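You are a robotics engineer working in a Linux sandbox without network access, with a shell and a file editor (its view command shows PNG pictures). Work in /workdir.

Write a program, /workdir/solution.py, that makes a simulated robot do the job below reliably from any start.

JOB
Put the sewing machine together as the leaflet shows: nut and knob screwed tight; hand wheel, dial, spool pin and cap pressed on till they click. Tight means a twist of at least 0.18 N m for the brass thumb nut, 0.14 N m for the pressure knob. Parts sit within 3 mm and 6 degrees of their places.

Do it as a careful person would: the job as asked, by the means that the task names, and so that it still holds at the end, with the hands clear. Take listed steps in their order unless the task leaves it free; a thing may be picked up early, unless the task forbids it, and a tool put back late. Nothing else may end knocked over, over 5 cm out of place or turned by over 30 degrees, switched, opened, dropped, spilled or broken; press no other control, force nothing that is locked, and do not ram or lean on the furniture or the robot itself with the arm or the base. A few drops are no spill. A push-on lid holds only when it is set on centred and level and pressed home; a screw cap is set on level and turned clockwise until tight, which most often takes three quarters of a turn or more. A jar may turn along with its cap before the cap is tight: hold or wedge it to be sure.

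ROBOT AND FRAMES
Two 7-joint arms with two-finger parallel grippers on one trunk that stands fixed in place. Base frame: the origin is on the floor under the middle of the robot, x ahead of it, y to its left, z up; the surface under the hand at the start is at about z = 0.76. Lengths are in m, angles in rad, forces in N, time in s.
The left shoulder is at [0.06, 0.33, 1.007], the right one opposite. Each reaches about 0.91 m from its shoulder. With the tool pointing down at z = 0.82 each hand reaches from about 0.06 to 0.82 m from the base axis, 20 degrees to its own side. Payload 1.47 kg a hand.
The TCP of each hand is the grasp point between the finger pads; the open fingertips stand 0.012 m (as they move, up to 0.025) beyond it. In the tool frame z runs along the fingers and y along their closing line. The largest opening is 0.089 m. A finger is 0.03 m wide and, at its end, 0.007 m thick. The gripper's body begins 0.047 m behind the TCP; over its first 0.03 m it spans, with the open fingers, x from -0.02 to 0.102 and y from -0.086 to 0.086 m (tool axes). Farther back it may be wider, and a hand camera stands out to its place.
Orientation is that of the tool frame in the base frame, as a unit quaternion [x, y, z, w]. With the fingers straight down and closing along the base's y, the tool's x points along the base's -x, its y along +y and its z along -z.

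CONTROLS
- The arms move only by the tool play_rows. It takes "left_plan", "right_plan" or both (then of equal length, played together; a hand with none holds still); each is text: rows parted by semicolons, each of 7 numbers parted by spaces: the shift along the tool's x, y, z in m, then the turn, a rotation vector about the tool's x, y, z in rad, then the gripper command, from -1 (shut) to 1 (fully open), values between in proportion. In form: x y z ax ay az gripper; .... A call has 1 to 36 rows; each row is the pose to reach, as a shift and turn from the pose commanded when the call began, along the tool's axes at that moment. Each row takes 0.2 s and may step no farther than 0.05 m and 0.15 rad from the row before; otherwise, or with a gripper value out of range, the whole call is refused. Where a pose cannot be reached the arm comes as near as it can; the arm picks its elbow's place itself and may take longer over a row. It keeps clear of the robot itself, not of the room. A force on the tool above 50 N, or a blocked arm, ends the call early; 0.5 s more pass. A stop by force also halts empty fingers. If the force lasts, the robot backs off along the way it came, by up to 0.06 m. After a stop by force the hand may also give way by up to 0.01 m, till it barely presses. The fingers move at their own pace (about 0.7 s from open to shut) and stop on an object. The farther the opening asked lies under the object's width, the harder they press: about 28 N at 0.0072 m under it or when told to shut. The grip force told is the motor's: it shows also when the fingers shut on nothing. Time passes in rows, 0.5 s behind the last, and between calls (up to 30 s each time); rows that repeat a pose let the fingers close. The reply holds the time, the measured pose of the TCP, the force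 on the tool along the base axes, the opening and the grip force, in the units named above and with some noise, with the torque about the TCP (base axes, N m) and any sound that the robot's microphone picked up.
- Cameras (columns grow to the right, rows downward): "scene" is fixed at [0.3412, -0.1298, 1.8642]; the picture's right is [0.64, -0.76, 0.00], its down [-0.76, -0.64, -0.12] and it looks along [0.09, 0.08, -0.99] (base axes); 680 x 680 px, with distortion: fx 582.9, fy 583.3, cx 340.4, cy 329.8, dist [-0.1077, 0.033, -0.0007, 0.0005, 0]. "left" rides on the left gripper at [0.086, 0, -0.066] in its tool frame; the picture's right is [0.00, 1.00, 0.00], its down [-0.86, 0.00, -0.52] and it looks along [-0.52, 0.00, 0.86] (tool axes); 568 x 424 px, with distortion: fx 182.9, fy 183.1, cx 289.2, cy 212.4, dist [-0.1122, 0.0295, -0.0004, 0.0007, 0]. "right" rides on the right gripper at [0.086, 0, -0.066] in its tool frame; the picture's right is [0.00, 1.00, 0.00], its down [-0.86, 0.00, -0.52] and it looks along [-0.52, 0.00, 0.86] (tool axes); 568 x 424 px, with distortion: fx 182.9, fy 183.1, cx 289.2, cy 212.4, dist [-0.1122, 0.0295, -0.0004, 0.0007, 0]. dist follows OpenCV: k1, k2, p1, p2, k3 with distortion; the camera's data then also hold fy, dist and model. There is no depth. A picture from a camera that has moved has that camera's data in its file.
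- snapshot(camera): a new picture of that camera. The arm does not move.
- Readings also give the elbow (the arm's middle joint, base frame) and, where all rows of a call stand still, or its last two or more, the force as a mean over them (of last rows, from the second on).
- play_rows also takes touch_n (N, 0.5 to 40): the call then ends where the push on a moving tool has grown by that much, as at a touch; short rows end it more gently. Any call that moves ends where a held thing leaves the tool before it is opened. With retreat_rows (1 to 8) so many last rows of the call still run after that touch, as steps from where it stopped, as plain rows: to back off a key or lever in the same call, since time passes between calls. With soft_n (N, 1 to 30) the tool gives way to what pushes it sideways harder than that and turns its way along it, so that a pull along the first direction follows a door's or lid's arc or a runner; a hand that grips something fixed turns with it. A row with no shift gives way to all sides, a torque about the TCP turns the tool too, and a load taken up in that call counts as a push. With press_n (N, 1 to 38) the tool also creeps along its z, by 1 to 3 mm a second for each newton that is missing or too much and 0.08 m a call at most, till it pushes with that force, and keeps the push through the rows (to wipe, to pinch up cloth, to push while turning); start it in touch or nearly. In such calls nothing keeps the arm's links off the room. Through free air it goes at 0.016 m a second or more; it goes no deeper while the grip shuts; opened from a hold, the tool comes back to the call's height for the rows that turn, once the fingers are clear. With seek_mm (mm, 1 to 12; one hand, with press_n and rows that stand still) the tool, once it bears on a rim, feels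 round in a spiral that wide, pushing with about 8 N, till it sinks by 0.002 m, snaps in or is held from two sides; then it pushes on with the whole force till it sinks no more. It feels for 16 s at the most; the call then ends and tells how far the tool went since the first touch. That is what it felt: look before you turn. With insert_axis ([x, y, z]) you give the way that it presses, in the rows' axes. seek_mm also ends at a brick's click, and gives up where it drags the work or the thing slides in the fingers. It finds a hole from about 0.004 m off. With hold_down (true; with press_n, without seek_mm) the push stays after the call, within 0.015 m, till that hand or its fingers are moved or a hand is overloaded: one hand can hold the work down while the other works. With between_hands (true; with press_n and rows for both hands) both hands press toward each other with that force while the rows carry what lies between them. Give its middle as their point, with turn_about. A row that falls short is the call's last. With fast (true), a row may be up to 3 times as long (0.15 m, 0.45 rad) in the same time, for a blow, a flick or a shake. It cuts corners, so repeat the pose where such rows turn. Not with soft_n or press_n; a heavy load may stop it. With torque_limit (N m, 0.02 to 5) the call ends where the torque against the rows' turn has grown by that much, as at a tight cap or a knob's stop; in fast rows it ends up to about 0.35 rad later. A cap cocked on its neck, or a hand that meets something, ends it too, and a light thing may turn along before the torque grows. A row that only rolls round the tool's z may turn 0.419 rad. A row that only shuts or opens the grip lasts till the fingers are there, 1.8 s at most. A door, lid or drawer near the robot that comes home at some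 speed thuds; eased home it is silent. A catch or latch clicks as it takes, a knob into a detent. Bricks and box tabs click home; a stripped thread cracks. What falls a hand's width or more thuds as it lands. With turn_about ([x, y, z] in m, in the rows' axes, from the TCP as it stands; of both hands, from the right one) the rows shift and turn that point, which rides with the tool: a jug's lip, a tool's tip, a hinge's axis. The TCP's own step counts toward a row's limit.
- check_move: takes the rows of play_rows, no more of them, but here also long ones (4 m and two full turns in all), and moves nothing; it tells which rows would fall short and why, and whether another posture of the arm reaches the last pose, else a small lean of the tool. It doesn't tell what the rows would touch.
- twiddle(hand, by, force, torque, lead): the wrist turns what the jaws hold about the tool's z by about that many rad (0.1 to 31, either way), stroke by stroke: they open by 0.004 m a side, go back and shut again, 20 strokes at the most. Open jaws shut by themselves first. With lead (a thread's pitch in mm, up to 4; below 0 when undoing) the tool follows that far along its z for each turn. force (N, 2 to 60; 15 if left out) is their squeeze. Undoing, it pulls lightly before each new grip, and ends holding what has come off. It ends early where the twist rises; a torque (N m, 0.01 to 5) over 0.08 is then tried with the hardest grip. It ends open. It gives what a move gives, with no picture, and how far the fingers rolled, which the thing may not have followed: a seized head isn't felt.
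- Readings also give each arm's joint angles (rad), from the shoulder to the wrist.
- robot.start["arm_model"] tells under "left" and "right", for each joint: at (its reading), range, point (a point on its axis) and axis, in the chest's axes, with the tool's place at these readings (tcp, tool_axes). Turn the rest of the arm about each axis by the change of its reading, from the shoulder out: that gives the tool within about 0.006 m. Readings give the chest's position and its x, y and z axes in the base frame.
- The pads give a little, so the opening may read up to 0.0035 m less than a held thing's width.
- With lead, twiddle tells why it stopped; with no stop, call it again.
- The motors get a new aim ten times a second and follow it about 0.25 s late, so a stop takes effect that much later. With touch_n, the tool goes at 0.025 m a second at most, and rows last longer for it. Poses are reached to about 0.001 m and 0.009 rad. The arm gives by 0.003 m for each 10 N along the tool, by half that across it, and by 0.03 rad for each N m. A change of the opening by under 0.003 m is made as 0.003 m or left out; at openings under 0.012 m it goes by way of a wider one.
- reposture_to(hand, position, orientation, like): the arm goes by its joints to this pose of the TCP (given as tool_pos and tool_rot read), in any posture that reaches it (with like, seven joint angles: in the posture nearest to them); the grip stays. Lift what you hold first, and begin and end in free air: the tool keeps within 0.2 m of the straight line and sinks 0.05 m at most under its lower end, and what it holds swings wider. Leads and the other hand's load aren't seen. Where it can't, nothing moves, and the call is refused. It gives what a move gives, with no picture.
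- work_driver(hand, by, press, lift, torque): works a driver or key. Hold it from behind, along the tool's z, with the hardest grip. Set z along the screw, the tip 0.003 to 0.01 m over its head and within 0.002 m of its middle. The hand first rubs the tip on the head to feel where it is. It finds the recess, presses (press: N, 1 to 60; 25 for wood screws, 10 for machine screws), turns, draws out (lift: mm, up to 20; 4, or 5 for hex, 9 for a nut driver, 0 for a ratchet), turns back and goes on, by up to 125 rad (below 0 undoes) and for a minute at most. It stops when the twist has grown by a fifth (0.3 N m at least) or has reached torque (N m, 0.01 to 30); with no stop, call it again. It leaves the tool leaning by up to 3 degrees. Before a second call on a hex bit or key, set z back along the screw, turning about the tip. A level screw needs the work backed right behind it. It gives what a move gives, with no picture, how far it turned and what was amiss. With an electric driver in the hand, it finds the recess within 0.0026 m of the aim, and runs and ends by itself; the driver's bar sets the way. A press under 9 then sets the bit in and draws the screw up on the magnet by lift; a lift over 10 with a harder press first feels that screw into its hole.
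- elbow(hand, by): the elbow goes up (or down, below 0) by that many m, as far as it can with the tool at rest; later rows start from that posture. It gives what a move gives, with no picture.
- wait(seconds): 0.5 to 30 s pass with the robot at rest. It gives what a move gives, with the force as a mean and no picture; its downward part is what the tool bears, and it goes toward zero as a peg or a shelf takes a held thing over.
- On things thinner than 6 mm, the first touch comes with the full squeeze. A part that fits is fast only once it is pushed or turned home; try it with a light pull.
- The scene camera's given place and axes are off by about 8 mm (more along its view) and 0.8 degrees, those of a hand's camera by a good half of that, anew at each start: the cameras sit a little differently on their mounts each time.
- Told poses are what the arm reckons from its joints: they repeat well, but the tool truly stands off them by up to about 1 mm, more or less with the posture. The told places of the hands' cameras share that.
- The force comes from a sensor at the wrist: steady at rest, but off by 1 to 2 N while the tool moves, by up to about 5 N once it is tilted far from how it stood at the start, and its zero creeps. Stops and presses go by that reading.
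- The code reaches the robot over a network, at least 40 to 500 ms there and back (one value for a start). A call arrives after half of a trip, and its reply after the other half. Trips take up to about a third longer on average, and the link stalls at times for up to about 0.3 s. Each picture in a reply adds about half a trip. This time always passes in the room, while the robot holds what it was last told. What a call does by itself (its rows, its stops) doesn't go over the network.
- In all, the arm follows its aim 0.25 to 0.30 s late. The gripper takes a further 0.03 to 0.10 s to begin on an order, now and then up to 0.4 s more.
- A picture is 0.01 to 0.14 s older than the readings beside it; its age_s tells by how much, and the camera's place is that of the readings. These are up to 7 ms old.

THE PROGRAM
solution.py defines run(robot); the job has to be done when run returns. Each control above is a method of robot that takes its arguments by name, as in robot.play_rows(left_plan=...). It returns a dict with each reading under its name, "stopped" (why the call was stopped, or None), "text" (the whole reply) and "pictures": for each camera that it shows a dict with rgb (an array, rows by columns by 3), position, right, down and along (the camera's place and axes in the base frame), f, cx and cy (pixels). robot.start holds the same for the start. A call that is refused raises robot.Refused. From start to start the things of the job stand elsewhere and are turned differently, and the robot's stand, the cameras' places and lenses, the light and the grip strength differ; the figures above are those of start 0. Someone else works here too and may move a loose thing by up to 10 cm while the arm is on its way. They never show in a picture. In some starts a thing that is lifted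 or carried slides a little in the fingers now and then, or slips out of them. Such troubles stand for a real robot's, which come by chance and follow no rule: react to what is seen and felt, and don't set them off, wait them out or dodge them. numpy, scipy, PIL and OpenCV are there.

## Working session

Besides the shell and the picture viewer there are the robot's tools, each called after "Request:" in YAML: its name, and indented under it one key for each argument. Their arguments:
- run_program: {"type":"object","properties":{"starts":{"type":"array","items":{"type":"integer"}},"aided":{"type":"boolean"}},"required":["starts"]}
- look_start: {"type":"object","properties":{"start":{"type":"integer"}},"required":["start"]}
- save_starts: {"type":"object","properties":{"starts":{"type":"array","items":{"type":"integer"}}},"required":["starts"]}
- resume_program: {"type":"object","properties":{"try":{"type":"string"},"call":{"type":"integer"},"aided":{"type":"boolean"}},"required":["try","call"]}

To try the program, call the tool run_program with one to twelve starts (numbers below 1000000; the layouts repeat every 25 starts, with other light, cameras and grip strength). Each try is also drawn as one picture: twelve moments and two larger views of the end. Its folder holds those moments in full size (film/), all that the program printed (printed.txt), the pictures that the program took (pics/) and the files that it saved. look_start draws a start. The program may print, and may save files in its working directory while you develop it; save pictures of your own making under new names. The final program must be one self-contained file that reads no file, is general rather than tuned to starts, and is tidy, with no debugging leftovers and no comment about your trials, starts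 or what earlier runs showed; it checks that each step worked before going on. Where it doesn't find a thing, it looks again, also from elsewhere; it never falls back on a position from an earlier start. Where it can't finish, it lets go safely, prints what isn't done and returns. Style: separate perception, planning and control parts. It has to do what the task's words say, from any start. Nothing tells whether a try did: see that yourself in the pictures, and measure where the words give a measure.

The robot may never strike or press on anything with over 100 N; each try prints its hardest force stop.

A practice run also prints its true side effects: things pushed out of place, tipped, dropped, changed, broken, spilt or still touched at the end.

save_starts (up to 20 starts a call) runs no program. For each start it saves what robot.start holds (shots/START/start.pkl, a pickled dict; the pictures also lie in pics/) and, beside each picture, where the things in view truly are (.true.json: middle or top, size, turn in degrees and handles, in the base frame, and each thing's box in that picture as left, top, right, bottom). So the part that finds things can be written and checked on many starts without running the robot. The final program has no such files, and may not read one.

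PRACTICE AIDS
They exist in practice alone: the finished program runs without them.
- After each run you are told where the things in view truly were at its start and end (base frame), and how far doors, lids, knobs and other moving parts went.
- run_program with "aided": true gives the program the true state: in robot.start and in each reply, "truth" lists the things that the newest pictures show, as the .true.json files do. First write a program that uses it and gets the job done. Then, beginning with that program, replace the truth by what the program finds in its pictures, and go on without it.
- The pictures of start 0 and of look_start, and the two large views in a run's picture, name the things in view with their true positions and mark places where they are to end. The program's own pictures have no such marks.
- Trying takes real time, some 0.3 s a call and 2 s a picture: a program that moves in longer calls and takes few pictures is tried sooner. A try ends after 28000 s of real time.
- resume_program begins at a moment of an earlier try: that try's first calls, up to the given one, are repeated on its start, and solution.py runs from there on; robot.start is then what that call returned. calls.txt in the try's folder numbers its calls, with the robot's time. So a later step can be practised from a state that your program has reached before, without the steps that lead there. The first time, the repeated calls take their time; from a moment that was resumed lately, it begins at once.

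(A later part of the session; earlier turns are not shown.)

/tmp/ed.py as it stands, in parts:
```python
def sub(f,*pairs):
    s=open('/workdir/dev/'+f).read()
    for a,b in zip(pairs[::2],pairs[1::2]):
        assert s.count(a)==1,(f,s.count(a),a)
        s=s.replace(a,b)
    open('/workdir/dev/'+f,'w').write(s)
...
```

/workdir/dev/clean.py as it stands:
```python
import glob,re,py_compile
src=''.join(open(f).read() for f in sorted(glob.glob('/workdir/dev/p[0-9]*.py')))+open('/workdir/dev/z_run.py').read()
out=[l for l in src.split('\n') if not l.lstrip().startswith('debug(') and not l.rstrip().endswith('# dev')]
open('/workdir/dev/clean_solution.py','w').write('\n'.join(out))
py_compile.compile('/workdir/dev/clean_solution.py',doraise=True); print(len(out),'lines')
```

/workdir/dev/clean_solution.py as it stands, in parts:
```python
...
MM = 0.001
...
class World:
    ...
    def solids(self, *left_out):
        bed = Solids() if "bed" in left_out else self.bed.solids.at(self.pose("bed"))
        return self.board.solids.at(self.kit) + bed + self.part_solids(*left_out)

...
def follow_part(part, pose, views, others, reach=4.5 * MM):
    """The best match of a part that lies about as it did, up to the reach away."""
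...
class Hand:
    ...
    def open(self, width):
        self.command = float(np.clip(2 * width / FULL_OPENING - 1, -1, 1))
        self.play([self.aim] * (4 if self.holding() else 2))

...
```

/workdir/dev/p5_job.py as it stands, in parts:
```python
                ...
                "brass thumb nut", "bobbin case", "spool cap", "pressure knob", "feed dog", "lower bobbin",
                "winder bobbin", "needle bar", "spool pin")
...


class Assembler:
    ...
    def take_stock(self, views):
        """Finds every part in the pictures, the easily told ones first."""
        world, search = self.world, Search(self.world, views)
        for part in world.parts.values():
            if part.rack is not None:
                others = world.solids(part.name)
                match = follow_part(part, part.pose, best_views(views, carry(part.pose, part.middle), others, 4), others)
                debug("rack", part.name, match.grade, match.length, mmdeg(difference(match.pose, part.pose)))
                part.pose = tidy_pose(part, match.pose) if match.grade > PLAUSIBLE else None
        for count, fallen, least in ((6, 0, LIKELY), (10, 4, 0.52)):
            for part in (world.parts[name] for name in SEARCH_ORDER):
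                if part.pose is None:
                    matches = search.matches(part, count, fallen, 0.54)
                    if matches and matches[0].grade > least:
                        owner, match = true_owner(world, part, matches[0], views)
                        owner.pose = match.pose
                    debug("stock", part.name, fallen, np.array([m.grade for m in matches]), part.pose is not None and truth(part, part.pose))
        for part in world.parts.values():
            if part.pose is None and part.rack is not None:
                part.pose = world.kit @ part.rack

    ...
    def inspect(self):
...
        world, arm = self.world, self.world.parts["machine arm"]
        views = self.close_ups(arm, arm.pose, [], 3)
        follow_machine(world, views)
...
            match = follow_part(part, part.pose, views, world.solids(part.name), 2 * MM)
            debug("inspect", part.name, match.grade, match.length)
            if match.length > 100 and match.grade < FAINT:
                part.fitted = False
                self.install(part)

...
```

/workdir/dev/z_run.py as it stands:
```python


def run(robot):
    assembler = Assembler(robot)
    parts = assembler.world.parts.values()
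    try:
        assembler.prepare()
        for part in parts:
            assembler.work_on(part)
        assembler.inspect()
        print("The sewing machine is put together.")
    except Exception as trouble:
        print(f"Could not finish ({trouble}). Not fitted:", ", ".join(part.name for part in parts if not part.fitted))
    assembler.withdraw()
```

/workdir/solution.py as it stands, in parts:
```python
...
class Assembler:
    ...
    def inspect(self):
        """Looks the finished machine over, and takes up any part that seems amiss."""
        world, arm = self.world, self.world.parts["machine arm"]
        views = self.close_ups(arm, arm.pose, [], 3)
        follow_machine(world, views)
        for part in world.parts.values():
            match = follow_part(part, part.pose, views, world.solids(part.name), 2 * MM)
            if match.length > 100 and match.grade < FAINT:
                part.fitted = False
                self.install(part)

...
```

```bash
cd /workdir/dev; cat > /tmp/e19.py <<'EOF'
exec(open('/tmp/ed.py').read())
s=open('/workdir/dev/p5_job.py').read()
if 'OUTER_PARTS' not in s:
    sub('p5_job.py','''                "winder bobbin", "needle bar", "spool pin")
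''','''                "winder bobbin", "needle bar", "spool pin")
OUTER_PARTS = ("brass thumb nut", "pressure knob", "needle bar", "tension dial", "hand wheel", "winder bobbin", "spool cap")
''','''        """Looks the finished machine over, and takes up any part that seems amiss."""
''','''        """Looks the finished machine over, and takes up any outer part that seems amiss.  The
        others are half hidden, and are kept in their places by the parts over them."""
''','''        for part in world.parts.values():
            match = follow_part(part, part.pose, views, world.solids(part.name), 2 * MM)
''','''        for part in (world.parts[name] for name in OUTER_PARTS):
            match = follow_part(part, part.pose, views, world.solids(part.name), 2 * MM)
''')
EOF
python /tmp/e19.py; python clean.py; python /tmp/unused.py; diff bak25/clean_solution.py clean_solution.py; python - <<'EOF'
ns={}; exec(open('/workdir/dev/clean_solution.py').read(),ns)
w=ns['World'](); print(all(n in w.parts for n in ns['OUTER_PARTS']))
EOF
mkdir -p bak26; cp p*.py q_dev.py z_run.py clean_solution.py bak26/; cp clean_solution.py ../solution.py; md5sum ../solution.py
```

```text
2961 lines
unused local _slender rays 1422
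unused local examine seen 2501
134 max line
['    def open(self, width):', '        self.open(width)', '        hand.open(opening)', '            hand.open(hand.width + 0.008)']
2358a2359
> OUTER_PARTS = ("brass thumb nut", "pressure knob", "needle bar", "tension dial", "hand wheel", "winder bobbin", "spool cap")
2923c2924,2925
<         """Looks the finished machine over, and takes up any part that seems amiss."""
---
>         """Looks the finished machine over, and takes up any outer part that seems amiss.  The
>         others are half hidden, and are kept in their places by the parts over them."""
2927c2929
<         for part in world.parts.values():
---
>         for part in (world.parts[name] for name in OUTER_PARTS):
True
03f9e3cf0ff7254946da287041f3afca  ../solution.py
```

```bash
cd /workdir; md5sum solution.py dev/bak26/clean_solution.py; python3 -m py_compile solution.py && echo ok; wc -l solution.py
```

```text
03f9e3cf0ff7254946da287041f3afca  solution.py
03f9e3cf0ff7254946da287041f3afca  dev/bak26/clean_solution.py
ok
2960 solution.py
```

Request:
run_program:
  starts: [3001,3006,3012,3017]

```text
start 3001: the program ran to its end; ended at 2766 s after 992 calls; force stops 0; side effects: none; picture: runs/038_start3001/film.png
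truly, at the start (base frame, m): feed dog middle [0.433, 0.292, 0.777], turned -78.0 degrees; bobbin case middle [0.268, 0.33, 0.764], turned -172.0 degrees; pink bobbin middle [0.522, 0.475, 0.766], turned -83.0 degrees; pink bobbin middle [0.274, 0.229, 0.77], turned -95.0 degrees; needle plate middle [0.666, 0.36, 0.773], turned 78.0 degrees; machine arm middle [0.588, 0.099, 0.834], turned -90.0 degrees; top cover middle [0.33, 0.102, 0.79], turned -90.0 degrees; needle bar middle [0.565, 0.38, 0.836], turned -90.0 degrees; felt pad middle [0.33, -0.1, 0.779], turned -90.0 degrees; pink cotton reel middle [0.345, -0.222, 0.789], turned 140.0 degrees; brass thumb nut middle [0.39, -0.099, 0.776], turned -173.0 degrees; pressure knob middle [0.609, 0.454, 0.773], turned 23.0 degrees; hand wheel middle [0.566, -0.117, 0.805], turned -180.0 degrees; tension dial middle [0.325, 0.3, 0.783], turned -90.0 degrees; spool pin middle [0.565, -0.185, 0.805], turned -90.0 degrees; spool cap middle [0.333, -0.038, 0.775], turned -25.0 degrees
truly, at the end (base frame, m): pink bobbin middle [0.463, 0.115, 0.943], turned 160.0 degrees; needle plate middle [0.443, 0.187, 0.813], turned -89.0 degrees; machine arm middle [0.464, 0.101, 0.874], turned -90.0 degrees; top cover middle [0.463, 0.077, 0.937], turned -90.0 degrees; needle bar middle [0.449, 0.188, 0.884], turned -135.0 degrees; felt pad middle [0.463, 0.068, 0.94], turned 105.0 degrees; pink cotton reel middle [0.463, 0.07, 0.962], turned 169.0 degrees; brass thumb nut middle [0.463, 0.017, 0.941], turned -5.0 degrees; pressure knob middle [0.479, 0.187, 0.938], turned 24.0 degrees; hand wheel middle [0.463, -0.01, 0.899], turned -180.0 degrees; tension dial middle [0.435, 0.122, 0.904], turned -90.0 degrees; spool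 cap middle [0.463, 0.069, 0.989], turned 6.0 degrees
Setback with the bobbin case: it was not found.
The sewing machine is put together.

start 3006: the program ran to its end; ended at 1981 s after 824 calls; force stops 0; side effects: none; picture: runs/038_start3006/film.png
truly, at the start (base frame, m): feed dog middle [0.501, 0.207, 0.777], turned -22.0 degrees; bobbin case middle [0.362, 0.183, 0.764], turned 170.0 degrees; pink bobbin middle [0.434, 0.193, 0.775], turned 176.0 degrees; pink bobbin middle [0.519, 0.164, 0.775], turned 166.0 degrees; needle plate middle [0.655, 0.145, 0.785], turned -90.0 degrees; machine arm middle [0.688, -0.051, 0.834], turned -90.0 degrees; top cover middle [0.43, -0.048, 0.79], turned -90.0 degrees; needle bar middle [0.665, 0.23, 0.836], turned -90.0 degrees; felt pad middle [0.43, -0.25, 0.779], turned -90.0 degrees; pink cotton reel middle [0.557, -0.345, 0.789], turned -81.0 degrees; brass thumb nut middle [0.364, -0.072, 0.767], turned 38.0 degrees; pressure knob middle [0.367, 0.24, 0.768], turned -85.0 degrees; hand wheel middle [0.666, -0.267, 0.805], turned -180.0 degrees; tension dial middle [0.425, 0.15, 0.783], turned -90.0 degrees; spool pin middle [0.665, -0.335, 0.805], turned -90.0 degrees; spool cap middle [0.399, -0.179, 0.775], turned 8.0 degrees
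truly, at the end (base frame, m): pink bobbin middle [0.568, -0.037, 0.943], turned 11.0 degrees; needle plate middle [0.55, 0.036, 0.813], turned -90.0 degrees; machine arm middle [0.571, -0.05, 0.874], turned -90.0 degrees; top cover middle [0.569, -0.075, 0.937], turned -90.0 degrees; needle bar middle [0.557, 0.036, 0.884], turned -45.0 degrees; felt pad middle [0.569, -0.082, 0.94], turned 180.0 degrees; pink cotton reel middle [0.569, -0.083, 0.962], turned -170.0 degrees; brass thumb nut middle [0.569, -0.134, 0.941], turned 55.0 degrees; pressure knob middle [0.586, 0.036, 0.938], turned -171.0 degrees; hand wheel middle [0.569, -0.161, 0.899], turned 180.0 degrees; tension dial middle [0.542, -0.029, 0.904], turned -90.0 degrees; spool pin middle [0.569, -0.083, 0.959], turned -121.0 degrees; spool cap middle [0.569, -0.083, 0.989], turned 8.0 degrees
Setback with the cotton reel: it has moved.
The sewing machine is put together.

start 3012: the program ran to its end; ended at 2378 s after 855 calls; force stops 0; side effects: none; picture: runs/038_start3012/film.png
truly, at the start (base frame, m): feed dog middle [0.377, 0.122, 0.774], turned 41.0 degrees; bobbin case middle [0.389, 0.258, 0.773], turned 6.0 degrees; pink bobbin middle [0.36, 0.075, 0.766], turned 135.0 degrees; pink bobbin middle [0.709, 0.314, 0.775], turned 62.0 degrees; needle plate middle [0.655, 0.195, 0.785], turned -90.0 degrees; machine arm middle [0.688, -0.001, 0.834], turned -90.0 degrees; top cover middle [0.409, -0.067, 0.788], turned -76.0 degrees; needle bar middle [0.665, 0.28, 0.836], turned -90.0 degrees; felt pad middle [0.43, -0.2, 0.779], turned -90.0 degrees; pink cotton reel middle [0.572, -0.314, 0.789], turned 156.0 degrees; brass thumb nut middle [0.591, -0.203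, 0.776], turned 110.0 degrees; pressure knob middle [0.475, 0.186, 0.777], turned 100.0 degrees; hand wheel middle [0.666, -0.217, 0.805], turned -180.0 degrees; tension dial middle [0.425, 0.2, 0.783], turned -90.0 degrees; spool pin middle [0.665, -0.285, 0.805], turned -90.0 degrees; spool cap middle [0.493, -0.2, 0.775], turned -90.0 degrees
truly, at the end (base frame, m): pink bobbin middle [0.569, 0.014, 0.943], turned -151.0 degrees; needle plate middle [0.55, 0.086, 0.813], turned -90.0 degrees; machine arm middle [0.571, 0.0, 0.874], turned -91.0 degrees; top cover middle [0.569, -0.024, 0.937], turned -91.0 degrees; needle bar middle [0.557, 0.087, 0.884], turned -92.0 degrees; felt pad middle [0.569, -0.032, 0.94], turned 163.0 degrees; pink cotton reel middle [0.569, -0.032, 0.962], turned 97.0 degrees; brass thumb nut middle [0.569, -0.084, 0.941], turned -172.0 degrees; pressure knob middle [0.586, 0.086, 0.938], turned -96.0 degrees; hand wheel middle [0.568, -0.111, 0.899], turned 179.0 degrees; tension dial middle [0.542, 0.021, 0.904], turned -91.0 degrees; spool pin middle [0.569, -0.032, 0.959], turned 150.0 degrees; spool cap middle [0.569, -0.032, 0.989], turned -105.0 degrees
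Setback with the lower bobbin: it slipped out of the fingers.
The sewing machine is put together.

start 3017: the program ran to its end; ended at 1911 s after 803 calls; force stops 0; side effects: none; picture: runs/038_start3017/film.png
truly, at the start (base frame, m): feed dog middle [0.488, 0.319, 0.777], turned 73.0 degrees; bobbin case middle [0.645, 0.399, 0.77], turned 25.0 degrees; pink bobbin middle [0.593, 0.364, 0.775], turned 166.0 degrees; pink bobbin middle [0.612, 0.467, 0.766], turned -31.0 degrees; needle plate middle [0.605, 0.245, 0.785], turned -90.0 degrees; machine arm middle [0.639, 0.049, 0.834], turned -90.0 degrees; top cover middle [0.38, 0.052, 0.79], turned -90.0 degrees; needle bar middle [0.615, 0.33, 0.836], turned -90.0 degrees; felt pad middle [0.38, -0.15, 0.779], turned -90.0 degrees; pink cotton reel middle [0.547, -0.227, 0.789], turned 128.0 degrees; brass thumb nut middle [0.484, -0.126, 0.776], turned -87.0 degrees; pressure knob middle [0.314, 0.222, 0.768], turned 80.0 degrees; hand wheel middle [0.616, -0.168, 0.805], turned -180.0 degrees; tension dial middle [0.375, 0.25, 0.783], turned -90.0 degrees; spool pin middle [0.615, -0.235, 0.805], turned -90.0 degrees; spool cap middle [0.329, -0.053, 0.772], turned 29.0 degrees
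truly, at the end (base frame, m): pink bobbin middle [0.518, 0.062, 0.943], turned 104.0 degrees; needle plate middle [0.499, 0.135, 0.813], turned -90.0 degrees; machine arm middle [0.52, 0.05, 0.874], turned -90.0 degrees; top cover middle [0.518, 0.025, 0.937], turned -90.0 degrees; needle bar middle [0.505, 0.136, 0.884], turned -46.0 degrees; felt pad middle [0.518, 0.016, 0.94], turned 164.0 degrees; pink cotton reel middle [0.518, 0.017, 0.962], turned 84.0 degrees; brass thumb nut middle [0.518, -0.034, 0.941], turned 12.0 degrees; pressure knob middle [0.534, 0.136, 0.938], turned -12.0 degrees; hand wheel middle [0.518, -0.061, 0.899], turned -180.0 degrees; tension dial middle [0.491, 0.071, 0.904], turned -90.0 degrees; spool pin middle [0.518, 0.017, 0.959], turned -45.0 degrees; spool cap middle [0.518, 0.017, 0.989], turned -71.0 degrees
Setback with the machine arm: it slid in the fingers.
The sewing machine is put together.
```

```bash
cd /workdir; md5sum solution.py; ls runs | tail -8; ls runs/038_start3001
```

```text
03f9e3cf0ff7254946da287041f3afca  solution.py
037_start2019
037_start2020
037_start2021
037_start2023
038_start3001
038_start3006
038_start3012
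038_start3017
calls.txt
film
film.png
pics
printed.txt
solution.py
```

View /workdir/runs/038_start3001/film.png

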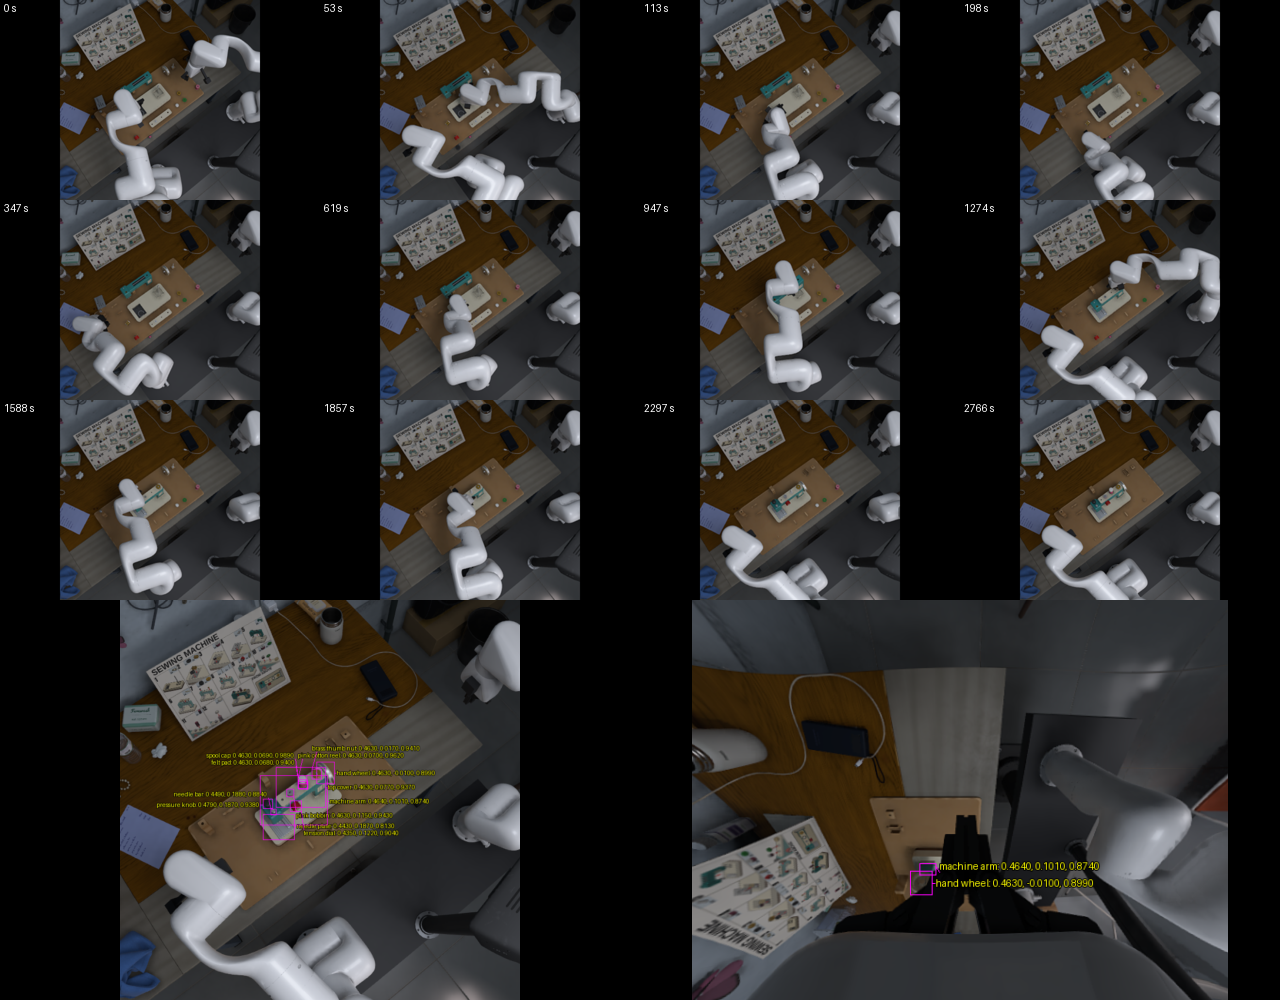

